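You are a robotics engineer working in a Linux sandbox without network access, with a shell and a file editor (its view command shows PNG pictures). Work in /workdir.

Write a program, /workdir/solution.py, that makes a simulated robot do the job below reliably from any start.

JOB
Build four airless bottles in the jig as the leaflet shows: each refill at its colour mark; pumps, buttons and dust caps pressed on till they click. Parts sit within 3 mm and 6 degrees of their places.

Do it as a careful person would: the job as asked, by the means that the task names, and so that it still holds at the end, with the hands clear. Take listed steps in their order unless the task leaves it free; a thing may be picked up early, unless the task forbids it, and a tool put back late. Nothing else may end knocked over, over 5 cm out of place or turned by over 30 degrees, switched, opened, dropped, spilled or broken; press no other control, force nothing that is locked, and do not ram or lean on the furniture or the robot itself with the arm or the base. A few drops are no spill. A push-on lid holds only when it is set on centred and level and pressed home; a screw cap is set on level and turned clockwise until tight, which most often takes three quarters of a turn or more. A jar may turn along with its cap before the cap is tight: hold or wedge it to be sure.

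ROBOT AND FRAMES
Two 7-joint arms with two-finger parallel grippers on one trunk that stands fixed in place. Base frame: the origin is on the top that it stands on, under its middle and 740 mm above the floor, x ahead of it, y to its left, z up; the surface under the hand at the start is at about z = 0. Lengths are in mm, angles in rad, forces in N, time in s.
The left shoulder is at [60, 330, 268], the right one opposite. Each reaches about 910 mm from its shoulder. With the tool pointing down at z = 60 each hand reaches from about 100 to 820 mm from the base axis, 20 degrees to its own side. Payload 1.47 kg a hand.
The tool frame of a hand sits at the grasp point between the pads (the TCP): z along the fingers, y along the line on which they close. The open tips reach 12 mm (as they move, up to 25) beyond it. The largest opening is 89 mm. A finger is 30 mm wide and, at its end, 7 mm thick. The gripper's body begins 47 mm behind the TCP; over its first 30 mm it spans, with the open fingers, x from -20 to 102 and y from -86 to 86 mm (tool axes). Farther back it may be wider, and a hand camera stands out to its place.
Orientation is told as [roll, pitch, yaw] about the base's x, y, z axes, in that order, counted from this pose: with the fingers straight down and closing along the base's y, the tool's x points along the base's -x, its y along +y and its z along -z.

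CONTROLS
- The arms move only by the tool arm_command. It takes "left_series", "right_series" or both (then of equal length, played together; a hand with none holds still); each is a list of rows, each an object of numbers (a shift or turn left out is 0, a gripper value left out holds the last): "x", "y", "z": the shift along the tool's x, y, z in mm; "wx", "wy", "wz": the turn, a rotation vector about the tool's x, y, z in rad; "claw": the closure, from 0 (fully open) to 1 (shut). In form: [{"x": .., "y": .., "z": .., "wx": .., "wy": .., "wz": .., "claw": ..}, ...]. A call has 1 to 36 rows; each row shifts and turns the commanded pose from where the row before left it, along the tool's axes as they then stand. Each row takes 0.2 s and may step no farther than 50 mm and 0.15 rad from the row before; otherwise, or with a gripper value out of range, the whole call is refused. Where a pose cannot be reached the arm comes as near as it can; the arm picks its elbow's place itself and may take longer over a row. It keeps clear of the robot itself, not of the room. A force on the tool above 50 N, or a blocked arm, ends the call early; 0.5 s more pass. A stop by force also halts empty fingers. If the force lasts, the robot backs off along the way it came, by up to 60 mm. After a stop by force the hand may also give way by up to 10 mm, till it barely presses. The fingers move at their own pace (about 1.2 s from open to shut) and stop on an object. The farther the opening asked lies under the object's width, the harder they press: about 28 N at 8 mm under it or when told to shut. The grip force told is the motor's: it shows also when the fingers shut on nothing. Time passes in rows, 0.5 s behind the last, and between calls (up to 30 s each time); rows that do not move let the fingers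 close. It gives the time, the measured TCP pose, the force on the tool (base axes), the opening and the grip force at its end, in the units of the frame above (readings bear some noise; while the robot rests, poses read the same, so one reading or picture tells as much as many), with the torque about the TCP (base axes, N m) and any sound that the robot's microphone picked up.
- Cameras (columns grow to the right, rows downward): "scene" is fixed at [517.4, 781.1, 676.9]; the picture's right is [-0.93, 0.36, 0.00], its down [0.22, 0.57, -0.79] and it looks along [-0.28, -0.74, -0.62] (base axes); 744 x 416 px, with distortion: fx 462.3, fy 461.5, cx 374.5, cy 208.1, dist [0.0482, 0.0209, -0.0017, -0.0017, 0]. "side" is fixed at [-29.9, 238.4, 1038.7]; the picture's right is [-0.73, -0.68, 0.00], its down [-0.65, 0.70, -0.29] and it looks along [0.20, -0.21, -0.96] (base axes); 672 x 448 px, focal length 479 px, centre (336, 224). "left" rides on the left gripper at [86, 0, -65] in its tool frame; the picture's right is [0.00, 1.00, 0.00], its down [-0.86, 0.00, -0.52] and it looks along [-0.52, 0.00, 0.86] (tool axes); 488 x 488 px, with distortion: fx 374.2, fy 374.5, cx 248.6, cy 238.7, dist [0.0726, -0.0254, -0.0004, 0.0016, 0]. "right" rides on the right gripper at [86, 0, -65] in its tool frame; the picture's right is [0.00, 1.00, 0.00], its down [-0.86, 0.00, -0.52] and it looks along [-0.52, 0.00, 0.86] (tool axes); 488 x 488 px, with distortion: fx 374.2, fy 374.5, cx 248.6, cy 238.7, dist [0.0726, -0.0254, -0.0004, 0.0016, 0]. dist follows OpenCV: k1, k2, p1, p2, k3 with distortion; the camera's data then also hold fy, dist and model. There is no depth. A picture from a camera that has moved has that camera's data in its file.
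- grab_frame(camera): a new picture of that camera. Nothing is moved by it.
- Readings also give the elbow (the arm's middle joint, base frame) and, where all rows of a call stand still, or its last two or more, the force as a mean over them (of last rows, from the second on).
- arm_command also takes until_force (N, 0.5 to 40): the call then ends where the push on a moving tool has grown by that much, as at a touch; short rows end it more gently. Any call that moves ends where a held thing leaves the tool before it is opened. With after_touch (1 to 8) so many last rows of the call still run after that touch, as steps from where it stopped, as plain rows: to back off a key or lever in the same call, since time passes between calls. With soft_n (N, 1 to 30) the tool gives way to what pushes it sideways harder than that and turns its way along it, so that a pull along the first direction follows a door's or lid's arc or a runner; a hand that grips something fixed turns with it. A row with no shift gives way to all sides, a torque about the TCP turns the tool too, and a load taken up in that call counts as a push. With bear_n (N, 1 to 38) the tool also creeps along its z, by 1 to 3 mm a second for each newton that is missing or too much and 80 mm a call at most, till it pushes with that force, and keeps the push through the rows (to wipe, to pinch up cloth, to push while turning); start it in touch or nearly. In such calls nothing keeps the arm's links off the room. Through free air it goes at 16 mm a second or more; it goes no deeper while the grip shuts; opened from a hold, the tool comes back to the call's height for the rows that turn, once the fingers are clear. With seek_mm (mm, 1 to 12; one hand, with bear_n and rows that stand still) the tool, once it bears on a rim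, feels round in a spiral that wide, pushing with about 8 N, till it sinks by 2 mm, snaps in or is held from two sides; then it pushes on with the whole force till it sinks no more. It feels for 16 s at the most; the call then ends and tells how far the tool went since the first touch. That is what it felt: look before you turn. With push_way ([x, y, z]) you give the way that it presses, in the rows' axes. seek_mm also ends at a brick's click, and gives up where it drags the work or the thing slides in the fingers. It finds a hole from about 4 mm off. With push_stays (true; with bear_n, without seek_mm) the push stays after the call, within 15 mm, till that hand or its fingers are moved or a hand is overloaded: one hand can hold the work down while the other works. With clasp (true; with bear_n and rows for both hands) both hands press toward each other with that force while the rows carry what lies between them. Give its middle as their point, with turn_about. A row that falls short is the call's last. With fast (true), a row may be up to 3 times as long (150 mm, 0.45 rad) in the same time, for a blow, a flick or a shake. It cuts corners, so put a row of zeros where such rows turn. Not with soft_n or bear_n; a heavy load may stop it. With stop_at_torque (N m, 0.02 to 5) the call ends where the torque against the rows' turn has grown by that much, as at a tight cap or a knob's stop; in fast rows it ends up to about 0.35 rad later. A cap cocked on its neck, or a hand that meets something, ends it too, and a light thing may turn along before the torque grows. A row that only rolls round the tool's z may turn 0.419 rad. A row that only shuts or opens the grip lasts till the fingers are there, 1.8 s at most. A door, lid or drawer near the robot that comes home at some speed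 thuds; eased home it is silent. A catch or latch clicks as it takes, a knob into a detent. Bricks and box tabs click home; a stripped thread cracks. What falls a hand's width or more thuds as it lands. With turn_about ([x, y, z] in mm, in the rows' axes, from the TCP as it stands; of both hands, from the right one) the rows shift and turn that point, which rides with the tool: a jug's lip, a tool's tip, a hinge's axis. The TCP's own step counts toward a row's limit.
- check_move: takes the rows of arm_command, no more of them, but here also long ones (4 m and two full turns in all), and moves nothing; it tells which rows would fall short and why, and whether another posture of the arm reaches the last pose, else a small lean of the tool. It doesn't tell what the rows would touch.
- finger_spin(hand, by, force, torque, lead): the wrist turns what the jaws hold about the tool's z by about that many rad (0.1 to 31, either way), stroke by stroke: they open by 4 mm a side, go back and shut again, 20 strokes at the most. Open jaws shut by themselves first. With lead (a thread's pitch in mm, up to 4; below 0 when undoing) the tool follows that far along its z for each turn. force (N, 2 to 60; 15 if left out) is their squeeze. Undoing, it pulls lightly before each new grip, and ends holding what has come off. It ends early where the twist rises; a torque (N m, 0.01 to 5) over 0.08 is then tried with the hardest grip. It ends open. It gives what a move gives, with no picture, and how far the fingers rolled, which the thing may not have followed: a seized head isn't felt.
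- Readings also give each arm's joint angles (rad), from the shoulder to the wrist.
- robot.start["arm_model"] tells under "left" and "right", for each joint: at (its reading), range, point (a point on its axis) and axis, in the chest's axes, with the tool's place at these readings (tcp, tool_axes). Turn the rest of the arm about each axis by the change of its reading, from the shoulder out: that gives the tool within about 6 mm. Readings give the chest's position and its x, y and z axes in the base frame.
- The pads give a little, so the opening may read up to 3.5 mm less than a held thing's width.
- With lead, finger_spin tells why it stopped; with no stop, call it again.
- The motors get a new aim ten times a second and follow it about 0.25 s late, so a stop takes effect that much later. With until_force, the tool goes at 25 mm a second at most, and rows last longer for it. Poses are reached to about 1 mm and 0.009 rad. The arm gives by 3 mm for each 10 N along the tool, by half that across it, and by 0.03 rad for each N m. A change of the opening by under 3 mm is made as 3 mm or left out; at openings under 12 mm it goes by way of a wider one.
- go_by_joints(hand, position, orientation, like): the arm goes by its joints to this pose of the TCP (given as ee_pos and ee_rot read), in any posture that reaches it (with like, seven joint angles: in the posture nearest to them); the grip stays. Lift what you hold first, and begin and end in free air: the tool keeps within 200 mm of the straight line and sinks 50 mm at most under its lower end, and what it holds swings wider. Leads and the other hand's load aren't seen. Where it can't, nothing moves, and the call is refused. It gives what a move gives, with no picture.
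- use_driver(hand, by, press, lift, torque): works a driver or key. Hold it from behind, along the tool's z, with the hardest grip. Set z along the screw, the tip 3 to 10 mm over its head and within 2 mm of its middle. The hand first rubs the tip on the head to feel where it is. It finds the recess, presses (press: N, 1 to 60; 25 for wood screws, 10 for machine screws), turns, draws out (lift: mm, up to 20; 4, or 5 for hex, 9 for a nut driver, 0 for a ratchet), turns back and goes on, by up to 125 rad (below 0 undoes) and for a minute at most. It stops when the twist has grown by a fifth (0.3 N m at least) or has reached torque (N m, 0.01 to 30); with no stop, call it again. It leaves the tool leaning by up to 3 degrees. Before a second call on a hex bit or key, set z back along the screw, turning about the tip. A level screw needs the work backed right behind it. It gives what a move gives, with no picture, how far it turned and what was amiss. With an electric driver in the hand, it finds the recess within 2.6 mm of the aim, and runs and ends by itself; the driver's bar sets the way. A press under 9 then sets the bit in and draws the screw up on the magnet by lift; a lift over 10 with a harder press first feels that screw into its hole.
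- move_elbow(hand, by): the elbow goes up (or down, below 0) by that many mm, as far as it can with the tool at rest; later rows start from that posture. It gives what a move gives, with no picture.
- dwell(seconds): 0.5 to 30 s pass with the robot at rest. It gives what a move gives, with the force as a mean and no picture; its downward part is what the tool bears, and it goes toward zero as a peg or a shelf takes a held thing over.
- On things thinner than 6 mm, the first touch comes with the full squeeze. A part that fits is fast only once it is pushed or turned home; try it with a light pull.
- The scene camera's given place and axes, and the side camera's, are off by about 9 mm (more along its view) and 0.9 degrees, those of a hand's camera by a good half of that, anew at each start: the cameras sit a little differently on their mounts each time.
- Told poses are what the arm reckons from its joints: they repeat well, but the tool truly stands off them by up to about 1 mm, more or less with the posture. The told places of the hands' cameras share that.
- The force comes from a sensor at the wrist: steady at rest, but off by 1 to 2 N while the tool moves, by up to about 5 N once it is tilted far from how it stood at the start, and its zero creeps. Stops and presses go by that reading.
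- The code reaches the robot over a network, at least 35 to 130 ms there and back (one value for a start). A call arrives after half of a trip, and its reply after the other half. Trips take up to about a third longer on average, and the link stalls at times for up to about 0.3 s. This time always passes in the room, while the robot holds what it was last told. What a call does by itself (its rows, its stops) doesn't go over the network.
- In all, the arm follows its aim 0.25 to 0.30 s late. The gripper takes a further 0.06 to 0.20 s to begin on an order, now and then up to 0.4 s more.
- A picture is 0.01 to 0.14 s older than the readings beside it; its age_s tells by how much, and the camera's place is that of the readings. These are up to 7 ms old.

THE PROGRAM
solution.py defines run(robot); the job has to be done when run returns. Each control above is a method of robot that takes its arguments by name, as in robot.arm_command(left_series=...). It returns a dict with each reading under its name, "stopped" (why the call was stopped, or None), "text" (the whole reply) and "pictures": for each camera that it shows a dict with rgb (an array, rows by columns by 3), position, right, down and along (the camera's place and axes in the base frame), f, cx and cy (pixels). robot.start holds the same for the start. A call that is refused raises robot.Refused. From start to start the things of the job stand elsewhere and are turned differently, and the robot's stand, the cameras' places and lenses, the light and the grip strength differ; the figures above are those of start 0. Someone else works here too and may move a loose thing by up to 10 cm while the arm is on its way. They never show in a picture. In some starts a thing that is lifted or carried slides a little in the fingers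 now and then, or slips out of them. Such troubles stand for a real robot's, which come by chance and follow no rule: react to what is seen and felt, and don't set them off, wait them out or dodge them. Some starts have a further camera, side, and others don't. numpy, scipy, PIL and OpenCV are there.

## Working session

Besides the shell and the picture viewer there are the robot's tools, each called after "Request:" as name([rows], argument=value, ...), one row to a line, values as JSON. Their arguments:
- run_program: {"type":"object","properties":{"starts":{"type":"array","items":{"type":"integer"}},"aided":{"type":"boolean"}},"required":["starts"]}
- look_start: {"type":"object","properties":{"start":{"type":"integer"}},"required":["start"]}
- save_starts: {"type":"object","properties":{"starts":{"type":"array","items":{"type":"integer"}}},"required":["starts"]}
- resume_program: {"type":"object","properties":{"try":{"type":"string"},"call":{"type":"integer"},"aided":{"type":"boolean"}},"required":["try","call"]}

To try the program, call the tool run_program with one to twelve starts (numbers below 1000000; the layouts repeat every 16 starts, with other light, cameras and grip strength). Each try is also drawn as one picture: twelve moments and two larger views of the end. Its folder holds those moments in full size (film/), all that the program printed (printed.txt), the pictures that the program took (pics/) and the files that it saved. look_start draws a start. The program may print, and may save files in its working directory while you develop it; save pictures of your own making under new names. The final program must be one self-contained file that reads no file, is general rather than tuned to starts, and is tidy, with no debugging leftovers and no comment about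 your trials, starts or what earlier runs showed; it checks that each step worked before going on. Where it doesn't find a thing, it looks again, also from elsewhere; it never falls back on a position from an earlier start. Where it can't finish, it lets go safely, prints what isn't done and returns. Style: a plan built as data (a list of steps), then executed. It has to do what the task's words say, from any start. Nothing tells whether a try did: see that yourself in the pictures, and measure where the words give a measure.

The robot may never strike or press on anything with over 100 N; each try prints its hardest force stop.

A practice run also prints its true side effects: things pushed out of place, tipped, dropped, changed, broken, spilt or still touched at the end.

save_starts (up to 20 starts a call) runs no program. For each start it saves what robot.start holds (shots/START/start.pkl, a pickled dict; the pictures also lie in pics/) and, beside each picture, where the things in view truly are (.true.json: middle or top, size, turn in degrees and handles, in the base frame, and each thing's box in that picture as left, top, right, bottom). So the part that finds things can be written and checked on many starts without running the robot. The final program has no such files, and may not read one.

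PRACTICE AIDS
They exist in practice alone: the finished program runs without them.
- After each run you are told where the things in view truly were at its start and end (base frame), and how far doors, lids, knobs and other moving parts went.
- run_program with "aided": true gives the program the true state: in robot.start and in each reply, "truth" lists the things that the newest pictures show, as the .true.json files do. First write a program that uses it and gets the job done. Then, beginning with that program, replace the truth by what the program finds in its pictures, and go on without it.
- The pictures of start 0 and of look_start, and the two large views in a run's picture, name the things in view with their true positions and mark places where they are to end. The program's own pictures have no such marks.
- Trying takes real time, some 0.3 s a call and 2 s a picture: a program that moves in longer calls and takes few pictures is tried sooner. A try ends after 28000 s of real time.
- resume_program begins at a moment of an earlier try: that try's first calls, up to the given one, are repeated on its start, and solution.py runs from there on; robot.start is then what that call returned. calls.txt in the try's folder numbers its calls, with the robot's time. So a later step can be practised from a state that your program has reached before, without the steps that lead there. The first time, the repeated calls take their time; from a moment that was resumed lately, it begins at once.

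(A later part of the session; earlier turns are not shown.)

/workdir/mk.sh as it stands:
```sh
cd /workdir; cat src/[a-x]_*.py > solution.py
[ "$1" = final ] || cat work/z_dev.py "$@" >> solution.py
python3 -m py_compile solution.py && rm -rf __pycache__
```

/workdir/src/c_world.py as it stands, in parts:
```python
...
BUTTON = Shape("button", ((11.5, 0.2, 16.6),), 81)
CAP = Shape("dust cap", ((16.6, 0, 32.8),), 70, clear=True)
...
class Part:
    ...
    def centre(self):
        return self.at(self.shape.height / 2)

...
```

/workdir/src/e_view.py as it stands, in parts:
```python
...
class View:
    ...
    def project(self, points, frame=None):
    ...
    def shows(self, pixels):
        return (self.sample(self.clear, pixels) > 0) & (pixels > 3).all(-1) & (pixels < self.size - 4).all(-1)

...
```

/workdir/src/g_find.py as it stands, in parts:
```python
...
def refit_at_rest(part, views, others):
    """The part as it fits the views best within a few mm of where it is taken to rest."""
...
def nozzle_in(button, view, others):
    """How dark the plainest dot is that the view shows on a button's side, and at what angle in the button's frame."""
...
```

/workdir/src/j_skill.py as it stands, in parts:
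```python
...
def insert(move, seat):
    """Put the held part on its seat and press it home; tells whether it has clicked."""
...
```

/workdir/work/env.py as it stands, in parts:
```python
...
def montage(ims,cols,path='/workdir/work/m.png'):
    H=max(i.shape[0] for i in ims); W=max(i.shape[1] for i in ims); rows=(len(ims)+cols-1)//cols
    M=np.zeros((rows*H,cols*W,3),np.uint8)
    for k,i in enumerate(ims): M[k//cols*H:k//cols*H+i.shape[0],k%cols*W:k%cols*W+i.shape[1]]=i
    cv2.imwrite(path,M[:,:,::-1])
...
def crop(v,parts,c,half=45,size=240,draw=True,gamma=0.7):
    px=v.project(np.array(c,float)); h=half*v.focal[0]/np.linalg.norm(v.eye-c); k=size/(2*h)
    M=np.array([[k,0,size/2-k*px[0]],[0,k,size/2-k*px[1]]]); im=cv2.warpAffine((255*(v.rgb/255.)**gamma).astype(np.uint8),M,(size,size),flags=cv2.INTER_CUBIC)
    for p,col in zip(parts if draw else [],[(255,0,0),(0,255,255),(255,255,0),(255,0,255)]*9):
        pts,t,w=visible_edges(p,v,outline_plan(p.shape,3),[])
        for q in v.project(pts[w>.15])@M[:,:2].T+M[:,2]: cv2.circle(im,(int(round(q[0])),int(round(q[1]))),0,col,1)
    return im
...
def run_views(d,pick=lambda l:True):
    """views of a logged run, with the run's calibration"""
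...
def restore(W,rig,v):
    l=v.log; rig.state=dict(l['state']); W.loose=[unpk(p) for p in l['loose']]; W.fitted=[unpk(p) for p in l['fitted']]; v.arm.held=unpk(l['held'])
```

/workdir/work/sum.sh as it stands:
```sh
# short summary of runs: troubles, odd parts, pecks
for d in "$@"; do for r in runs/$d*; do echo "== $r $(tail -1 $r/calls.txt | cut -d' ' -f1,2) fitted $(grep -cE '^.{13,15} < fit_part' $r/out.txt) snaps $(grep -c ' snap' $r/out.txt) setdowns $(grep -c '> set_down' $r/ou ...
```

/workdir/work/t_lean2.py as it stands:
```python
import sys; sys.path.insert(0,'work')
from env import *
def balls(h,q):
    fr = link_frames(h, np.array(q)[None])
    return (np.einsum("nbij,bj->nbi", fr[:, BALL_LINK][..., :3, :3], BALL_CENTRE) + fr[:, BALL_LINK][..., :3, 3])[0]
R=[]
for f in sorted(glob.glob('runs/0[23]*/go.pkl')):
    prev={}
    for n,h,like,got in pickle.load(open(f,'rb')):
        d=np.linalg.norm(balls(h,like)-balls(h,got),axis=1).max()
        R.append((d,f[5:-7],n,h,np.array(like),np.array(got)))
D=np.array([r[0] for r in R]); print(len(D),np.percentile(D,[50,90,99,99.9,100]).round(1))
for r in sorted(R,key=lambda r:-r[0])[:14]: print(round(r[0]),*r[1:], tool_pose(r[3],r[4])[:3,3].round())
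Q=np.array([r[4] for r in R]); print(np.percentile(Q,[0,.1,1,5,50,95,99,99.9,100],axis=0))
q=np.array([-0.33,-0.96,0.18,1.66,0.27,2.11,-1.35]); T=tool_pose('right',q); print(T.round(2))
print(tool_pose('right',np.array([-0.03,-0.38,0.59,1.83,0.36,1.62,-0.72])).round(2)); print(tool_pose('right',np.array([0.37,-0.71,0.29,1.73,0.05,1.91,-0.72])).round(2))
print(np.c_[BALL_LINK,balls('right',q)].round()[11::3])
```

Request:
run_program(starts=[36,77,93,48,38,46])

```text
start 36: the program ran to its end; ended at 1756 s after 1289 calls; force stops 0; side effects: none; picture: runs/031_start36/film.png
truly, at the start (base frame, mm): outer shell middle [207.0, 111.0, 47.0], turned 131.0 degrees; serum refill middle [406.0, 364.0, 50.0], turned -146.0 degrees; outer shell middle [431.0, 97.0, 47.0], turned -60.0 degrees; serum refill middle [229.0, 441.0, 50.0], turned -34.0 degrees; outer shell middle [385.0, 272.0, 47.0], turned 118.0 degrees; serum refill middle [497.0, 395.0, 50.0], turned 38.0 degrees; outer shell middle [271.0, 306.0, 47.0], turned 168.0 degrees; serum refill middle [343.0, 393.0, 50.0], turned 44.0 degrees; airless pump middle [207.0, -228.0, 28.0], turned 22.0 degrees; push button middle [208.0, -61.0, 19.0], turned -55.0 degrees; dust cap middle [217.0, -299.0, 27.0], turned 116.0 degrees; airless pump middle [453.0, 175.0, 28.0], turned -157.0 degrees; push button middle [363.0, -282.0, 19.0], turned -179.0 degrees; dust cap middle [364.0, -228.0, 27.0], turned 28.0 degrees; airless pump middle [380.0, 164.0, 28.0], turned 7.0 degrees; push button middle [284.0, -115.0, 19.0], turned -33.0 degrees
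truly, at the end (base frame, mm): outer shell middle [290.0, 27.0, 53.0], turned 101.0 degrees; serum refill middle [290.0, 212.0, 60.0], turned 93.0 degrees; outer shell middle [290.0, 88.0, 53.0], turned 0.0 degrees; serum refill middle [291.0, 150.0, 60.0], turned -140.0 degrees; outer shell middle [290.0, 150.0, 53.0], turned 88.0 degrees; serum refill middle [290.0, 88.0, 60.0], turned -67.0 degrees; outer shell middle [290.0, 213.0, 53.0], turned 153.0 degrees; serum refill middle [290.0, 27.0, 60.0], turned 178.0 degrees; airless pump middle [290.0, 213.0, 108.0], turned 22.0 degrees; push button middle [290.0, 27.0, 128.0], turned -90.0 degrees; dust cap middle [290.0, 213.0, 125.0], turned -139.0 degrees; airless pump middle [290.0, 88.0, 108.0], turned 173.0 degrees; push button middle [290.0, 150.0, 129.0], turned -90.0 degrees; dust cap middle [290.0, 27.0, 125.0], turned 58.0 degrees; airless pump middle [290.0, 27.0, 108.0], turned -23.0 degrees; push button middle [290.0, 88.0, 128.0], turned -90.0 degrees
fit the refill of bottle 1: the left arm was stopped in row 5 (left hand): the held thing left the tool; the commanded pose is now the measured one
fit the button of bottle 2: the button is not where it was seen

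start 77: the program ran to its end; ended at 1314 s after 851 calls; force stops 0; side effects: none; picture: runs/031_start77/film.png
truly, at the start (base frame, mm): outer shell middle [159.0, 212.0, 47.0], turned -34.0 degrees; serum refill middle [360.0, 448.0, 50.0], turned 28.0 degrees; outer shell middle [344.0, 116.0, 47.0], turned 35.0 degrees; serum refill middle [97.0, 413.0, 13.0], turned 93.0 degrees; outer shell middle [309.0, 239.0, 47.0], turned 55.0 degrees; serum refill middle [440.0, 449.0, 50.0], turned 79.0 degrees; outer shell middle [239.0, 348.0, 47.0], turned -22.0 degrees; serum refill middle [265.0, 419.0, 50.0], turned -87.0 degrees; airless pump middle [207.0, -46.0, 28.0], turned -52.0 degrees; push button middle [113.0, 53.0, 9.0], turned 116.0 degrees; dust cap middle [118.0, -173.0, 17.0], turned 149.0 degrees; airless pump middle [341.0, 61.0, 28.0], turned -89.0 degrees; push button middle [411.0, -73.0, 19.0], turned -95.0 degrees; dust cap middle [230.0, -232.0, 27.0], turned 170.0 degrees; airless pump middle [428.0, 272.0, 28.0], turned 171.0 degrees; push button middle [415.0, -224.0, 19.0], turned 161.0 degrees
truly, at the end (base frame, mm): outer shell middle [240.0, 139.0, 53.0], turned -92.0 degrees; serum refill middle [240.0, 263.0, 60.0], turned -16.0 degrees; outer shell middle [241.0, 77.0, 53.0], turned 36.0 degrees; serum refill middle [241.0, 200.0, 60.0], turned 33.0 degrees; outer shell middle [241.0, 201.0, 53.0], turned 12.0 degrees; serum refill middle [240.0, 140.0, 60.0], turned 23.0 degrees; outer shell middle [240.0, 263.0, 53.0], turned -36.0 degrees; serum refill middle [242.0, 77.0, 60.0], turned -101.0 degrees; airless pump middle [240.0, 139.0, 108.0], turned -20.0 degrees; push button middle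 [241.0, 77.0, 128.0], turned -92.0 degrees; dust cap middle [241.0, 77.0, 125.0], turned -107.0 degrees; airless pump middle [241.0, 77.0, 108.0], turned -118.0 degrees; push button middle [240.0, 139.0, 128.0], turned -88.0 degrees; dust cap middle [240.0, 139.0, 125.0], turned -114.0 degrees; airless pump middle [241.0, 201.0, 108.0], turned 141.0 degrees; push button middle [240.0, 263.0, 128.0], turned -90.0 degrees

start 93: the program ran to its end; ended at 1450 s after 1020 calls; force stops 0; side effects: none; picture: runs/031_start93/film.png
truly, at the start (base frame, mm): outer shell middle [159.0, 212.0, 47.0], turned -34.0 degrees; serum refill middle [360.0, 448.0, 50.0], turned 28.0 degrees; outer shell middle [344.0, 116.0, 47.0], turned 35.0 degrees; serum refill middle [97.0, 413.0, 13.0], turned 93.0 degrees; outer shell middle [309.0, 239.0, 47.0], turned 55.0 degrees; serum refill middle [440.0, 449.0, 50.0], turned 79.0 degrees; outer shell middle [239.0, 348.0, 47.0], turned -22.0 degrees; serum refill middle [265.0, 419.0, 50.0], turned -87.0 degrees; airless pump middle [207.0, -46.0, 28.0], turned -52.0 degrees; push button middle [113.0, 53.0, 9.0], turned 116.0 degrees; dust cap middle [118.0, -173.0, 17.0], turned 149.0 degrees; airless pump middle [341.0, 61.0, 28.0], turned -89.0 degrees; push button middle [411.0, -73.0, 19.0], turned -95.0 degrees; dust cap middle [230.0, -232.0, 27.0], turned 170.0 degrees; airless pump middle [428.0, 272.0, 28.0], turned 171.0 degrees; push button middle [415.0, -224.0, 19.0], turned 161.0 degrees
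truly, at the end (base frame, mm): outer shell middle [240.0, 138.0, 53.0], turned 11.0 degrees; serum refill middle [240.0, 262.0, 60.0], turned 15.0 degrees; outer shell middle [240.0, 76.0, 53.0], turned 80.0 degrees; serum refill middle [239.0, 200.0, 60.0], turned -73.0 degrees; outer shell middle [240.0, 201.0, 53.0], turned 102.0 degrees; serum refill middle [239.0, 138.0, 60.0], turned 22.0 degrees; outer shell middle [240.0, 262.0, 53.0], turned -34.0 degrees; serum refill middle [240.0, 76.0, 60.0], turned -150.0 degrees; airless pump middle [240.0, 138.0, 108.0], turned -66.0 degrees; push button middle [240.0, 76.0, 128.0], turned -91.0 degrees; dust cap middle [240.0, 76.0, 125.0], turned -121.0 degrees; airless pump middle [240.0, 76.0, 108.0], turned -89.0 degrees; push button middle [240.0, 138.0, 128.0], turned -91.0 degrees; dust cap middle [240.0, 138.0, 125.0], turned -118.0 degrees; airless pump middle [240.0, 201.0, 108.0], turned 157.0 degrees; push button middle [240.0, 262.0, 128.0], turned -91.0 degrees
fit the dust cap of bottle 4: the dust cap is not in the fingers

start 48: the program ran to its end; ended at 1188 s after 894 calls; force stops 0; side effects: none; picture: runs/031_start48/film.png
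truly, at the start (base frame, mm): outer shell middle [168.0, 251.0, 37.0], turned 32.0 degrees; serum refill middle [355.0, 424.0, 50.0], turned 123.0 degrees; outer shell middle [484.0, 225.0, 47.0], turned 118.0 degrees; serum refill middle [138.0, 420.0, 13.0], turned -91.0 degrees; outer shell middle [457.0, 166.0, 47.0], turned 3.0 degrees; serum refill middle [445.0, 365.0, 50.0], turned -105.0 degrees; outer shell middle [361.0, 50.0, 47.0], turned -78.0 degrees; serum refill middle [301.0, 367.0, 50.0], turned -80.0 degrees; airless pump middle [175.0, -270.0, 23.0], turned -171.0 degrees; push button middle [196.0, 55.0, 19.0], turned -53.0 degrees; dust cap middle [212.0, 119.0, 27.0], turned 22.0 degrees; airless pump middle [480.0, -7.0, 28.0], turned 165.0 degrees; push button middle [327.0, -206.0, 19.0], turned -148.0 degrees; dust cap middle [395.0, -128.0, 27.0], turned 180.0 degrees; airless pump middle [426.0, 79.0, 28.0], turned -158.0 degrees; push button middle [335.0, -267.0, 19.0], turned 165.0 degrees
truly, at the end (base frame, mm): outer shell middle [290.0, 150.0, 53.0], turned 16.0 degrees; serum refill middle [289.0, 213.0, 60.0], turned 77.0 degrees; outer shell middle [289.0, 213.0, 53.0], turned 149.0 degrees; serum refill middle [290.0, 150.0, 60.0], turned 97.0 degrees; outer shell middle [290.0, 88.0, 53.0], turned 19.0 degrees; serum refill middle [290.0, 89.0, 60.0], turned -65.0 degrees; outer shell middle [290.0, 27.0, 53.0], turned -107.0 degrees; serum refill middle [289.0, 28.0, 60.0], turned -133.0 degrees; airless pump middle [289.0, 213.0, 108.0], turned 10.0 degrees; push button middle [290.0, 27.0, 128.0], turned -90.0 degrees; dust cap middle [290.0, 27.0, 125.0], turned -19.0 degrees; airless pump middle [290.0, 150.0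, 108.0], turned 165.0 degrees; push button middle [290.0, 150.0, 128.0], turned -88.0 degrees; dust cap middle [290.0, 88.0, 125.0], turned -165.0 degrees; airless pump middle [290.0, 88.0, 108.0], turned -142.0 degrees; push button middle [289.0, 213.0, 128.0], turned -89.0 degrees
fit the refill of bottle 2: the left arm was stopped (left hand): the held thing left the tool; the commanded pose is now the measured one

start 38: the program ran to its end; ended at 1258 s after 896 calls; force stops 0; side effects: none; picture: runs/031_start38/film.png
truly, at the start (base frame, mm): outer shell middle [221.0, 242.0, 47.0], turned -43.0 degrees; serum refill middle [463.0, 234.0, 50.0], turned 64.0 degrees; outer shell middle [396.0, -43.0, 47.0], turned 171.0 degrees; serum refill middle [237.0, 193.0, 50.0], turned 93.0 degrees; outer shell middle [442.0, 35.0, 47.0], turned 26.0 degrees; serum refill middle [571.0, 165.0, 13.0], turned -92.0 degrees; outer shell middle [360.0, 58.0, 47.0], turned -156.0 degrees; serum refill middle [312.0, 182.0, 50.0], turned -68.0 degrees; airless pump middle [203.0, -273.0, 28.0], turned 140.0 degrees; push button middle [202.0, -162.0, 19.0], turned -39.0 degrees; dust cap middle [170.0, -425.0, 17.0], turned -77.0 degrees; airless pump middle [377.0, -109.0, 28.0], turned -106.0 degrees; push button middle [299.0, -401.0, 19.0], turned -76.0 degrees; dust cap middle [421.0, -495.0, 27.0], turned 148.0 degrees; airless pump middle [457.0, -78.0, 28.0], turned -131.0 degrees; push button middle [481.0, -489.0, 19.0], turned -22.0 degrees
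truly, at the end (base frame, mm): outer shell middle [290.0, 13.0, 53.0], turned -73.0 degrees; serum refill middle [290.0, 13.0, 60.0], turned 33.0 degrees; outer shell middle [290.0, -174.0, 53.0], turned -177.0 degrees; serum refill middle [291.0, -49.0, 60.0], turned 61.0 degrees; outer shell middle [290.0, -49.0, 53.0], turned -20.0 degrees; serum refill middle [290.0, -111.0, 60.0], turned -179.0 degrees; outer shell middle [290.0, -111.0, 53.0], turned 131.0 degrees; serum refill middle [291.0, -174.0, 60.0], turned -113.0 degrees; airless pump middle [290.0, -49.0, 108.0], turned -101.0 degrees; push button middle [290.0, -174.0, 128.0], turned -92.0 degrees; dust cap middle [290.0, -49.0, 125.0], turned 162.0 degrees; airless pump middle [290.0, -174.0, 108.0], turned -108.0 degrees; push button middle [290.0, -111.0, 128.0], turned -91.0 degrees; dust cap middle [290.0, 13.0, 125.0], turned -122.0 degrees; airless pump middle [290.0, -111.0, 108.0], turned -100.0 degrees; push button middle [290.0, 13.0, 128.0], turned -89.0 degrees

start 46: the program ran to its end; ended at 1000 s after 722 calls; force stops 0; side effects: none; picture: runs/031_start46/film.png
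truly, at the start (base frame, mm): outer shell middle [233.0, 305.0, 47.0], turned -162.0 degrees; serum refill middle [344.0, 443.0, 50.0], turned -2.0 degrees; outer shell middle [480.0, 138.0, 47.0], turned 126.0 degrees; serum refill middle [189.0, 382.0, 50.0], turned -61.0 degrees; outer shell middle [398.0, 270.0, 47.0], turned 127.0 degrees; serum refill middle [455.0, 371.0, 50.0], turned -179.0 degrees; outer shell middle [463.0, 266.0, 47.0], turned 67.0 degrees; serum refill middle [324.0, 395.0, 50.0], turned -90.0 degrees; airless pump middle [225.0, -285.0, 28.0], turned -18.0 degrees; push button middle [197.0, 61.0, 19.0], turned 139.0 degrees; dust cap middle [208.0, -53.0, 27.0], turned 114.0 degrees; airless pump middle [279.0, -50.0, 28.0], turned 36.0 degrees; push button middle [408.0, -307.0, 19.0], turned -127.0 degrees; dust cap middle [353.0, -310.0, 27.0], turned 24.0 degrees; airless pump middle [468.0, 39.0, 28.0], turned -5.0 degrees; push button middle [496.0, -223.0, 19.0], turned -172.0 degrees
truly, at the end (base frame, mm): outer shell middle [290.0, 151.0, 53.0], turned 154.0 degrees; serum refill middle [290.0, 214.0, 60.0], turned 10.0 degrees; outer shell middle [290.0, 27.0, 53.0], turned 140.0 degrees; serum refill middle [289.0, 151.0, 60.0], turned 105.0 degrees; outer shell middle [290.0, 89.0, 53.0], turned 23.0 degrees; serum refill middle [290.0, 90.0, 60.0], turned 152.0 degrees; outer shell middle [290.0, 213.0, 53.0], turned 96.0 degrees; serum refill middle [289.0, 28.0, 60.0], turned -151.0 degrees; airless pump middle [290.0, 213.0, 108.0], turned 13.0 degrees; push button middle [290.0, 27.0, 128.0], turned -91.0 degrees; dust cap middle [290.0, 27.0, 125.0], turned 54.0 degrees; airless pump middle [290.0, 27.0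, 108.0], turned 36.0 degrees; push button middle [290.0, 213.0, 128.0], turned -97.0 degrees; dust cap middle [290.0, 151.0, 125.0], turned 84.0 degrees; airless pump middle [290.0, 151.0, 108.0], turned -20.0 degrees; push button middle [290.0, 151.0, 128.0], turned -90.0 degrees
```

```bash
cd /workdir; bash work/sum.sh 031; grep -E "nozzle_in|with_nozzle|> insert.*button|measure_hold.*button|> (pick|set_down).*button" runs/031_start46/out.txt | grep -v '> nozzle_in\|> with_\|> measure_h' | sed 's/  */ /g' | cut -c1-170; python3 work/t_lean2.py | head -5 | cut -c1-150
```

```text
== runs/031_start36 1289 1756.3 fitted 22 snaps 12 setdowns 8 refused 0
[ 130 191.6] < press_home True 0.3s
[ 194 286.2] ! the left arm was the held thing left the tool
[ 357 527.0] < press_home True 0.2s
[ 706 979.8] ! the button is not where it was seen 
== runs/031_start38 894 1257.9 fitted 20 snaps 12 setdowns 4 refused 2
[ 192 287.4] < press_home True 0.2s
[ 785 1121.2] < feel_way_in [0.9 0. 0. ] 0.0s
[ 851 1207.0] < feel_way_in [-0.66 0.61 0. ] 0.1s
== runs/031_start46 720 999.6 fitted 20 snaps 12 setdowns 0 refused 2
[ 162 248.9] < press_home True 0.3s
== runs/031_start48 891 1188.0 fitted 21 snaps 12 setdowns 3 refused 3
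[ 228 323.3] ! the left arm was stopped (left hand): the held thing left the tool
== runs/031_start77 851 1314.0 fitted 20 snaps 12 setdowns 3 refused 0
[ 261 434.5] ! pick NoWay the left arm fell short of its aim 
[ 271 479.3] ! pick NoWay the left arm fell short of its aim 
[ 731 1148.3] < feel_way_in [0.9 0. 0. ] 0.0s
[ 765 1193.8] < feel_way_in [0.9 0. 0. ] 0.0s
== runs/031_start93 1020 1450.1 fitted 21 snaps 12 setdowns 3 refused 0
[ 204 294.3] < press_home True 0.8s
[ 822 1171.4] < feel_way_in [0.9 0. 0. ] 0.0s
[ 917 1302.8] ! the dust cap is not in the fingers 
[ 992 1409.5] < press_home False 0.2s
[ 372 542.0] < nozzle_in [ 3.00] 0.1s
[ 375 546.4] < nozzle_in [ 0.00] 0.0s
[ 378 549.6] < nozzle_in [ 5.90] 0.1s
[ 381 553.6] < nozzle_in [ 0.84] 0.1s
[ 384 558.8] < nozzle_in [ 3.05] 0.1s
[ 386 561.1] < nozzle_in [ 1.82] 0.1s
[ 389 565.5] < nozzle_in [ 5.86] 0.1s
[ 392 568.6] < nozzle_in [ 0.87] 0.1s
[ 392 568.6] < with_nozzle_to_mark [Move(left button[196.6 61.5 18.3](0.80) -> button[289.5 27.3 127.3](0.00) pitch 0 open 41.0 toolz [ 0. 0. -1.]) True] 2.0s
[ 392 568.6] > pick Move(left button[196.6 61.5 18.3](0.80) -> button[289.5 27.3 127.3](0.00) pitch 0 open 41.0 toolz [ 0. 0. -1.])
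[ 401 582.8] > insert Move(left button[195.9 61.7 18.3](0.76) -> button[289.5 27.3 127.3](0.00) pitch 0 open 41.0 toolz [ 0. 0. -1.]) button[289.5 27.3 127.3](0.00)
[ 405 588.4] < measure_hold [-0.04 0.51 0.04] button[ 0.2 0.2 21.6][-0.03 0. -1. ](0.82) 0.3s
[ 407 589.7] < measure_hold [-0.17 0.73 0.04] button[ 0.3 0.2 21.6][-0.04 0. -1. ](0.84) 0.2s
[ 428 617.5] < nozzle_in [ 3.07] 0.1s
[ 432 623.2] < nozzle_in [ 5.79] 0.1s
[ 434 625.8] < nozzle_in [ 5.36] 0.1s
[ 437 632.0] < nozzle_in [ 1.75] 0.1s
[ 441 638.1] < nozzle_in [ 5.10] 0.1s
[ 445 645.0] < nozzle_in [ 2.97] 0.1s
[ 448 650.0] < nozzle_in [ 5.31] 0.1s
[ 451 654.6] < nozzle_in [ 0.47] 0.1s
[ 451 654.6] < with_nozzle_to_mark [Move(right button[ 447.6 -187.9 18.3](0.91) -> button[289.6 89.3 127.3](0.00) pitch 0 open 41.0 toolz [ 0. 0. -1.]) True] 2.0s
[ 451 654.6] > pick Move(right button[ 447.6 -187.9 18.3](0.91) -> button[289.6 89.3 127.3](0.00) pitch 0 open 41.0 toolz [ 0. 0. -1.])
[ 460 669.6] > insert Move(right button[ 447.7 -187.3 18.3](0.81) -> button[289.6 89.3 127.3](0.00) pitch 0 open 41.0 toolz [ 0. 0. -1.]) button[289.6 89.3 127.3](0.00)
[ 464 677.7] < measure_hold [-0.05 0.2 0.07] button[-0.1 -0.2 21.5][-0.03 -0. -1. ](0.78) 0.2s
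[ 482 700.0] < nozzle_in [ 2.60] 0.0s
[ 486 705.0] < nozzle_in [ 0.59] 0.1s
[ 489 708.2] < nozzle_in [ 4.75] 0.1s
[ 492 712.3] < nozzle_in [ 1.71] 0.1s
[ 492 712.3] < with_nozzle_to_mark [Move(right button[ 495.5 -222.9 18.3](0.91) -> button[289.6 151.3 127.3](0.00) pitch 0 open 41.0 toolz [ 0. 0. -1.]) True] 1.4s
[ 492 712.3] > pick Move(right button[ 495.5 -222.9 18.3](0.91) -> button[289.6 151.3 127.3](0.00) pitch 0 open 41.0 toolz [ 0. 0. -1.])
[ 501 726.3] > insert Move(right button[ 495.8 -222.3 18.3](0.82) -> button[289.6 151.3 127.3](0.00) pitch 0 open 41.0 toolz [ 0. 0. -1.]) button[289.6 151.3 127.3](0.00)
[ 505 732.0] < measure_hold [-0.17 0.75 0.02] button[-0.4 -0.3 23.1][-0.03 -0. -1. ](0.65) 0.3s
[ 507 733.9] < measure_hold [-0.18 0.8 -0.02] button[-0.5 -0.4 23.3][-0.04 -0. -1. ](0.70) 0.3s
[ 528 756.8] < nozzle_in [ 2.46] 0.0s
[ 532 762.0] < nozzle_in [ 5.60] 0.0s
[ 535 765.0] < nozzle_in [ 4.50] 0.0s
[ 538 769.0] < nozzle_in [ 0.40] 0.1s
[ 542 774.4] < nozzle_in [ 4.47] 0.1s
[ 548 782.6] < nozzle_in [ 2.51] 0.0s
[ 551 786.9] < nozzle_in [ 0.40] 0.1s
[ 553 788.6] < nozzle_in [ 6.21] 0.0s
[ 553 788.6] < with_nozzle_to_mark [Move(right button[ 407.6 -306.9 18.3](0.90) -> button[289.6 213.3 127.3](0.00) pitch 0 open 41.0 toolz [ 0. 0. -1.]) True] 1.4s
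[ 553 788.6] > pick Move(right button[ 407.6 -306.9 18.3](0.90) -> button[289.6 213.3 127.3](0.00) pitch 0 open 41.0 toolz [ 0. 0. -1.])
[ 562 802.0] > insert Move(right button[ 407.4 -306.4 18.3](0.81) -> button[289.6 213.3 127.3](0.00) pitch 0 open 41.0 toolz [ 0. 0. -1.]) button[289.6 213.3 127.3](0.00)
[ 567 808.9] < measure_hold [-0.54 0.55 -0. ] button[-0.5 -0.4 22.7][-0.04 -0. -1. ](0.76) 0.2s
[ 569 810.0] < measure_hold [-0.56 0.66 0.03] button[-0.6 -0.4 22.9][-0.04 -0. -1. ](0.78) 0.2s
5135 [  2.2   6.6  16.5  31.4 115.5]
116 030_start77 201 right [-0.42 -0.97  0.25  1.97  0.45  1.6  -2.06] [ 0.09 -0.9   0.13  2.    0.14  1.49 -1.76] [ 314. -226.  545.]
87 030_start77 77 right [-0.27 -1.07  0.48  1.95 -0.24  1.99 -2.81] [ 0.06 -0.93  0.45  1.93 -0.36  2.07 -2.56] [ 192. -287.  518.]
39 031_start48 343 left [-0.01 -1.59 -0.94  2.97 -0.69  1.73  3.  ] [-0.09 -1.5  -0.89  2.99 -0.63  1.66  2.92] [162. 425. 137.]
37 029_start34 14 left [ 0.3   0.01  0.65  2.19 -0.02  1.04 -0.08] [ 0.85  0.01  0.1   2.19 -0.01  1.03 -0.08] [311. -17. 167.]
```

View /workdir/runs/031_start93/film.png

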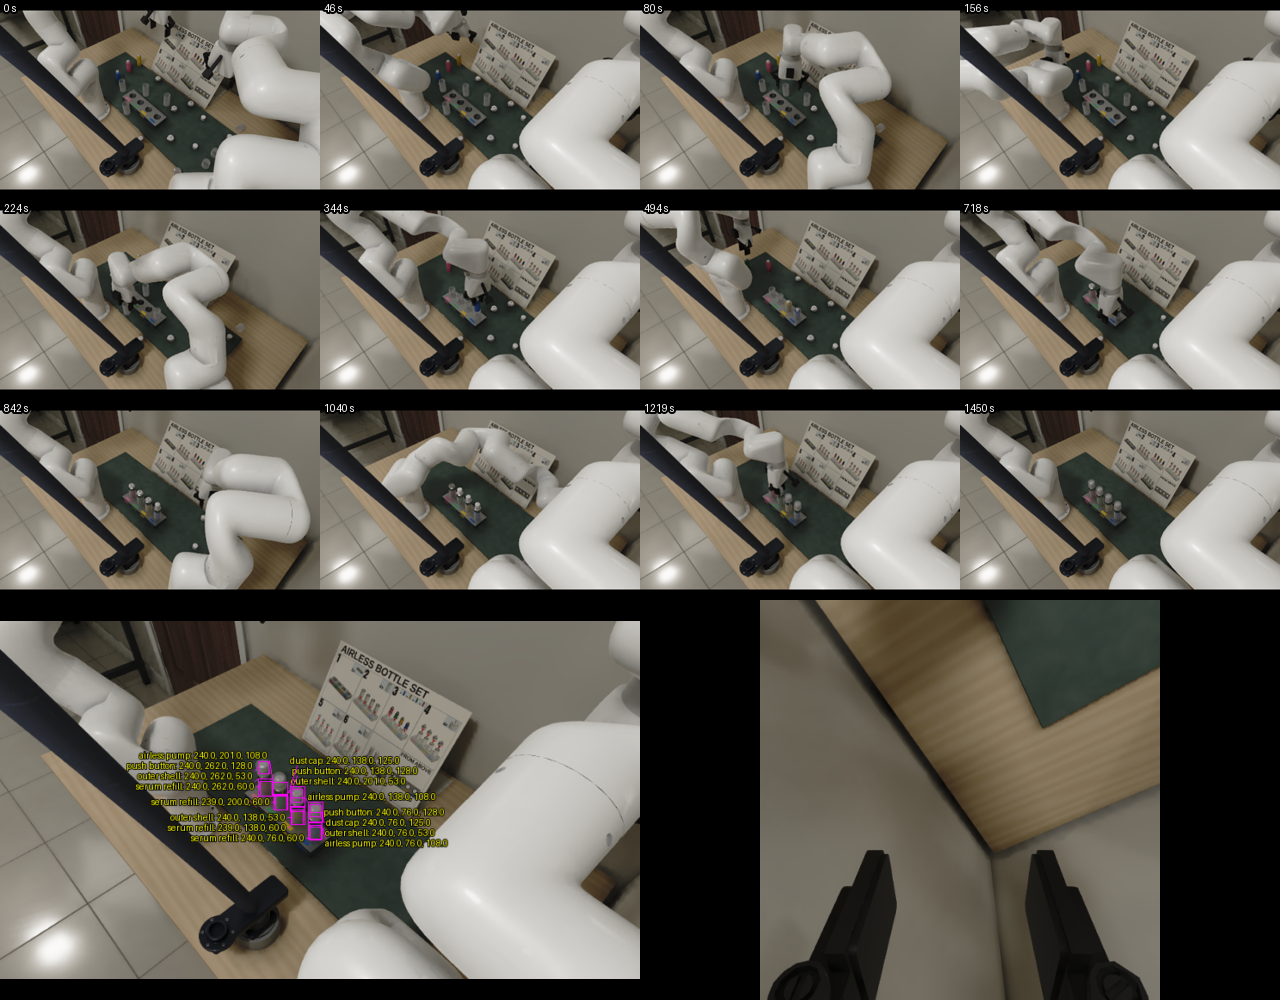

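```bash
cd /workdir && cat > work/v_noz2.py <<'EOF'
import sys; sys.path.insert(0,'work')
from env import *
W,rig,V=run_views('031_start46',lambda l: 520<=l['n']<=600)
ims=[]
for v in V:
    restore(W,rig,v)
    if 'find_nozzle' in v.log['stack']:
        b=min(W.loose,key=lambda p:np.linalg.norm(p.centre-[407.6,-306.9,18]))
        d,a=nozzle_in(b,v,W.loose); s=refit_at_rest(b,[v],W.loose)
        print(v.n,round(d,2),round(np.degrees(a)),'seen from',round(np.degrees(np.arctan2(*(v.eye-b.centre)[1::-1]))),(s.centre-b.centre).round(1)); ims.append(crop(v,[],b.centre,22,200))
montage(ims,8)
EOF
python3 work/v_noz2.py; awk -F'[][]' '$2+0>=553 && $2+0<=582' runs/031_start46/out.txt | sed 's/  */ /g' | cut -c1-140
```

```text
528 0.21 141 seen from 162 [-0.1  0.   0. ]
532 0.03 321 seen from 17 [-0.   0.5  0. ]
535 0.04 258 seen from -74 [ 0.1 -0.   0. ]
538 0.01 23 seen from 72 [-0.   0.2  0. ]
542 0.04 256 seen from -118 [-0.   0.2  0. ]
548 0.27 144 seen from 134 [0.  0.3 0. ]
551 0.04 23 seen from -29 [0.3 0.2 0. ]
553 0.05 356 seen from 28 [0.1 0.2 0. ]
[ 553 788.6] > nozzle_in button[ 407.6 -306.9 18.3](0.90) [button[ 407.6 -306.9 18.3](0.90) dust cap[ 467.6 -281.9 26.4](0.82) dust cap[ 332
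[ 553 788.6] < nozzle_in [ 6.21] 0.0s
[ 553 788.6] < with_nozzle_to_mark [Move(right button[ 407.6 -306.9 18.3](0.90) -> button[289.6 213.3 127.3](0.00) pitch 0 open 41.0 toolz [
[ 553 788.6] > pick Move(right button[ 407.6 -306.9 18.3](0.90) -> button[289.6 213.3 127.3](0.00) pitch 0 open 41.0 toolz [ 0. 0. -1.])
[ 555 792.0] . r 1 [ 408.1 -306.6 134.6] F [ 0.4 0.9 -0.6] w 40.3 
[ 555 792.0] > confirm right button[ 407.6 -306.9 18.3](0.90)
[ 556 792.0] < confirm 0.18 button[ 407.7 -306.7 18.3](0.82) 0.1s
[ 557 793.2] . r 2 [ 408.7 -306.4 84.6] F [-0.1 1.2 -0.7] w 40.3 
[ 557 793.2] > confirm right button[ 407.7 -306.7 18.3](0.82)
[ 558 793.2] < confirm 0.36 button[ 407.4 -306.4 18.3](0.81) 0.1s
[ 559 794.3] . r 1 [ 408.1 -306.3 79.6] F [ 0.4 1. -0.5] w 40.3 
[ 560 798.9] . r 20 {'until_force': 4.0} [ 407.8 -306.4 39.6] F [ 0.5 1. -0.7] w 40.3 
[ 561 800.4] . r 1 [ 407.8 -306.4 39.6] F [ 0.3 1. -0.6] w 22.9 
[ 562 802.0] . r 5 [ 408. -306.3 134.8] F [ 0.5 1. -0.8] w 22.9 
[ 562 802.0] < pick None 0.2s
[ 562 802.0] > insert Move(right button[ 407.4 -306.4 18.3](0.81) -> button[289.6 213.3 127.3](0.00) pitch 0 open 41.0 toolz [ 0. 0. -1.]) b
[ 565 806.6] > aim right button[289.6 213.3 127.3](0.00)
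[ 566 808.9] . r 5 [289.9 214.3 177.3] F [ 0.2 1.1 -0.6] w 22.9 
[ 566 808.9] > measure_hold right button[289.6 213.3 127.3](0.00)
[ 567 808.9] < measure_hold [-0.54 0.55 -0. ] button[-0.5 -0.4 22.7][-0.04 -0. -1. ](0.76) 0.2s
[ 568 810.0] . r 1 [289.6 214.6 178.8] F [ 0.2 0.7 -0.3] w 22.9 
[ 568 810.0] > measure_hold right button[289.6 213.3 127.3](0.00)
[ 569 810.0] < measure_hold [-0.56 0.66 0.03] button[-0.6 -0.4 22.9][-0.04 -0. -1. ](0.78) 0.2s
[ 569 810.0] < aim button[289. 214. 127.3](0.00) 0.4s
[ 570 811.4] . r 2 [289.4 215.2 161.6] F [ 0.3 1.1 -0.4] w 22.9 
[ 570 811.4] > feel_way_in right 
[ 571 812.2] . r 1 [289.3 215.7 161.3] F [ 0.4 1.2 -0.6] w 22.9 
[ 572 814.5] . r 7 {'until_force': 5} [290. 215.7 152.8] F [ 0.3 0.8 -0.7] w 22.9 stopped in row 7 (right hand): the force on the tool chang
[ 573 815.5] . r 2 {'until_force': 7} [289.4 215.6 150.1] F [ 0.3 0.9 -0.1] w 22.9 
[ 573 815.5] < feel_way_in [0. 0. 0.] 0.0s
[ 573 815.5] > push right 42.00
[ 574 816.3] . r 1 [289.5 215.7 150. ] F [0.3 0.8 1.3] w 22.9 
[ 575 817.1] . r 1 [289.9 215.6 149.8] F [0. 0.8 2.7] w 22.9 
[ 576 817.9] . r 1 [290.2 216.2 149.8] F [0.5 0.6 5.7] w 22.9 
[ 577 818.7] . r 1 [290.4 216.2 149.7] F [0.2 0.7 6.9] w 22.9 
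[ 578 819.5] . r 1 [290.2 215.9 149.7] F [0.4 0.5 8.3] w 22.9 
[ 579 820.3] . r 1 [290.3 216.1 149.6] F [ 0.2 0.3 10.8] w 22.9 
[ 580 821.2] . r 1 [290.5 216.3 149.6] F [ 0.1 0.1 12. ] w 22.9 
[ 581 822.0] . r 1 [290.3 216.4 149.5] F [ 0.3 -0.3 14.8] w 22.9 
[ 582 822.8] . r 1 [290.3 216.5 149.5] F [ 0.4 -0.6 16. ] w 22.9 
```

```bash
cd /workdir && cat > work/v_noz3.py <<'EOF'
import sys; sys.path.insert(0,'work')
from env import *
for run in sys.argv[1:]:
    W,rig,V=run_views(run,lambda l: any(p[0]==3 for p in l['fitted']))
    out={}
    for v in V:
        restore(W,rig,v)
        for b in [p for p in W.fitted if p.shape is BUTTON]:
            if v.shows(v.project(b.centre[None])).all() and np.linalg.norm(v.eye-b.centre)<260:
                b.score=.8; d,a=nozzle_in(b,v,[p for p in W.fitted if p.shape is not CAP])
                capped=any(p.shape is CAP and abs(p.foot[1]-b.foot[1])<9 for p in W.fitted)
                if d>.1: out.setdefault(round(b.foot[1]),[]).append(f"{v.n}{'c' if capped else ''}:{np.degrees(a)-180:.0f}({d:.2f})")
    for k in out: print(run,k,*out[k])
EOF
python3 work/v_noz3.py 031_start46 031_start38 | cut -c1-250;  awk -F'[][]' '$2+0>=583 && $2+0<=590' runs/031_start46/out.txt | sed 's/  */ /g' | cut -c1-100; awk -F'[][]' '$2+0>=700' runs/031_start46/out.txt | sed 's/  */ /g' | cut -c1-100 | grep ' \. '
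```

```text
[ 583 823.6] . r 1 [290.3 216.2 149.4] F [ 0.4 0. 18.1] w 22.9 
[ 584 824.4] . r 1 [290.3 216.6 149.3] F [ 0.7 -0.8 19.8] w 22.9 
[ 585 825.2] . r 1 [290.4 216.6 149.3] F [ 0.6 -1. 22. ] w 22.9 
[ 586 826.0] . r 1 [290.6 216.8 149.2] F [ 0.5 -1. 23. ] w 22.9 
[ 587 826.8] . r 1 [290.3 216.8 148.8] F [ 0.9 -0.8 23.5] w 22.9 
[ 588 827.6] . r 1 [290.3 216.1 147.9] F [ 0.6 -0.3 24.6] w 22.9 
[ 589 828.4] . r 1 [290.2 216.5 147.3] F [ 1. -1. 25.3] w 22.9 
[ 590 829.2] . r 1 [289.9 216. 146.3] F [ 0.8 0.1 26. ] w 22.9 
[ 700 973.6] . r 3 [289.3 213.3 196.9] F [ 0.1 0.9 -0.8] w 32.9 
[ 702 975.0] . r 2 [290.3 214.3 179.8] F [ 0.3 1.1 -0.5] w 32.9 
[ 703 975.8] . r 1 [290.3 214.3 179.9] F [ 0.3 1. -0.5] w 32.9 
[ 704 979.8] . r 17 {'until_force': 5} [289.7 213.7 148.3] F [0.3 0.6 1.2] w 32.9 
[ 705 980.6] . r 1 [289.6 213.6 148.3] F [0.4 0.8 1.4] w 32.9 
[ 706 981.4] . r 1 [290.1 214.5 148.1] F [-0.1 0.3 3.4] w 32.9 
[ 707 982.4] . r 1 [289.9 214.5 148. ] F [0.3 0.9 4.9] w 32.9 
[ 708 983.2] . r 1 [290.3 214.9 147.9] F [0. 0. 6.8] w 32.9 
[ 709 984.0] . r 1 [290.5 214.9 147.9] F [-0.2 -0.1 8.1] w 32.9 
[ 710 984.8] . r 1 [290.4 215. 147.8] F [-0.1 -0.4 10.6] w 32.9 
[ 711 985.6] . r 1 [290.6 215.1 147.7] F [-0.1 -0.8 11.9] w 32.9 
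[ 712 986.4] . r 1 [290.7 214.8 146.7] F [ 0. -1.2 13.6] w 32.9 snap 
[ 713 987.5] . r 2 [290. 214.2 147.2] F [0.9 1.8 0.3] w 32.9 
[ 714 988.7] . r 1 [290.1 214.2 147.1] F [ 0.4 0.9 -0.4] w 50.8 
[ 715 990.1] . r 4 [289.8 213.8 207. ] F [ 0.3 0.9 -0.6] w 50.8 
```

```bash
cd /workdir && awk -F'[][]' '$2+0>=893 && $2+0<=1000' runs/031_start93/out.txt | grep -v '^ ' | grep -v 'find_parts\|> confirm\|> measure\|look_round' | sed 's/  */ /g' | cut -c1-170 | head -70; cat work/z_drop.py
```

```text
[ 902 1277.1] > review [ 390.56 -145.17 30.05] []
[ 902 1277.1] < review None [dust cap[ 397.1 -145.7 26.4](0.76)] 0.6s
[ 902 1277.1] < set_down None 1.0s
[ 902 1277.1] > choose_move dust cap[239. 262.7 124.4](0.00)
[ 902 1277.1] < choose_move [Move(left dust cap[ 397.1 -145.7 26.4](0.76) -> dust cap[239. 262.7 124.4](0.00) pitch 0 open 51.2 toolz [ 0. 0. -1.]) True] 1.5s
[ 902 1277.1] > pick Move(left dust cap[ 397.1 -145.7 26.4](0.76) -> dust cap[239. 262.7 124.4](0.00) pitch 0 open 51.2 toolz [ 0. 0. -1.])
[ 909 1291.5] . l 1 [ 397. -146. 143.3] F [-0.2 0.3 0.4] w 50.8 
[ 910 1291.5] < confirm 0.79 dust cap[ 397.6 -145.2 26.4](0.82) 0.1s
[ 911 1292.6] . l 2 [ 397.6 -145.2 94. ] F [-0.3 0.3 0.5] w 50.8 
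[ 912 1292.6] < confirm 0.17 dust cap[ 397.5 -145.3 26.4](0.82) 0.1s
[ 913 1293.5] . l 1 [ 397.9 -145.3 88.5] F [-0.3 0.1 0.4] w 50.8 
[ 914 1298.3] . l 21 {'until_force': 4.0} [ 397.6 -144.9 48.6] F [-0.4 0.6 0.1] w 50.8 
[ 915 1299.8] . l 1 [ 397.7 -145. 48.7] F [-0.4 0.6 0.1] w 23.5 
[ 916 1301.2] . l 1 [ 397.7 -145. 48.7] F [-0.4 0.5 0. ] w 50.8 
[ 917 1302.8] . l 5 [ 397.1 -146. 143.5] F [-0.3 0.6 0. ] w 50.8 
[ 917 1302.8] ! pick Trouble the dust cap is not in the fingers 
[ 917 1302.8] ! fit_part Trouble the dust cap is not in the fingers 
[ 919 1307.3] > fit_part_after_mishap dust cap 3
[ 969 1369.6] > take_stock []
[ 969 1369.6] < take_stock None 
[ 983 1391.9] > find_on_seat dust cap[239. 262.7 124.4](0.00) [] 
[ 983 1391.9] < find_on_seat dust cap[238.6 262.7 123.9][0.01 0.01 1. ](0.45) 0.3s
[ 983 1391.9] > press_home dust cap[239. 262.7 124.4](0.00)
[ 985 1395.2] . l 1 [239.2 262.6 250.7] F [-0.2 0.6 0.1] w 0.0 
[ 986 1401.4] . l 28 {'until_force': 4.0} [239.2 262.4 194.5] F [-0.3 0.4 0. ] w 0.0 
[ 987 1405.0] . l 15 {'until_force': 4.0} [239.6 262.7 164.3] F [-0.2 0.4 0. ] w 0.0 
[ 987 1405.0] > push left 42.00
[ 988 1405.8] . l 1 [239.5 262.6 162.5] F [-0.2 0.4 0.1] w 0.0 
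[ 989 1406.7] . l 1 [238.4 263.5 161.2] F [-0.1 0.6 0.3] w 0.0 
[ 990 1407.5] . l 1 [239.7 262.5 160.2] F [-0.3 0.5 2.4] w 0.0 
[ 991 1408.3] . l 1 [239.5 262.6 160.2] F [-0.2 0.3 1. ] w 0.0 
[ 991 1408.3] < push None 0.0s
[ 992 1409.5] . l 3 [238.9 262.9 250.5] F [0. 0.4 0.1] w 0.0 
[ 992 1409.5] < press_home False 0.2s
[ 992 1409.5] > fit_part dust cap 3
[ 992 1409.5] > choose_move dust cap[239. 262.7 124.4](0.00)
[ 992 1409.5] < choose_move [Move(left dust cap[400.2 -60. 26.4](0.80) -> dust cap[239. 262.7 124.4](0.00) pitch 0 open 51.2 toolz [ 0. 0. -1.]) True] 1.5s
[ 992 1409.5] > pick Move(left dust cap[400.2 -60. 26.4](0.80) -> dust cap[239. 262.7 124.4](0.00) pitch 0 open 51.2 toolz [ 0. 0. -1.])
[ 995 1417.4] . l 1 [400. -59.2 143.1] F [-0.2 0.7 0. ] w 50.8 
[ 996 1417.4] < confirm 0.31 dust cap[400.3 -59.7 26.4](0.84) 0.1s
[ 997 1418.6] . l 2 [400.9 -60.2 93.4] F [-0.4 0.8 0.3] w 50.8 
[ 998 1418.6] < confirm 0.38 dust cap[400.3 -59.4 26.4](0.82) 0.1s
[ 999 1419.5] . l 1 [400.2 -59.7 88.6] F [-0.3 0.4 0.1] w 50.8 
[1000 1424.3] . l 21 {'until_force': 4.0} [400.8 -59.7 48.4] F [-0.1 0.1 0.6] w 50.8 


# ---- development only: let parts fall on purpose, to test the recovery
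_R = np.random.default_rng(int(time.time() * 1000) % 2 ** 31); _DROPS = {'left': 7}
def _drop(arm, where):
    part = arm.held.carried(arm.tool); P('DROP', where, _d(part)); w = arm.held.width; _DROPS['left'] -= 1
    arm.set_opening(min(w + 14, 89)); arm.rig.call('dwell', seconds=1.0); arm.set_opening(w - 9)
    raise Trouble('injected drop ' + where)
_pick0, _aim0 = pick, aim
def pick(move):
    _pick0(move)
    if _DROPS['left'] and _R.uniform() < P_LIFT: _drop(move.arm, 'lift')
def aim(arm, seat):
    if _DROPS['left'] and _R.uniform() < P_HIGH: _drop(arm, 'high')
    r = _aim0(arm, seat)
    if _DROPS['left'] and _R.uniform() < P_HOVER: _drop(arm, 'hover')
    return r
P_LIFT, P_HIGH, P_HOVER = 0.10, 0.10, 0.08
```

```bash
cd /workdir && bash mk.sh work/z_drop.py
```

```text
(no output)
```

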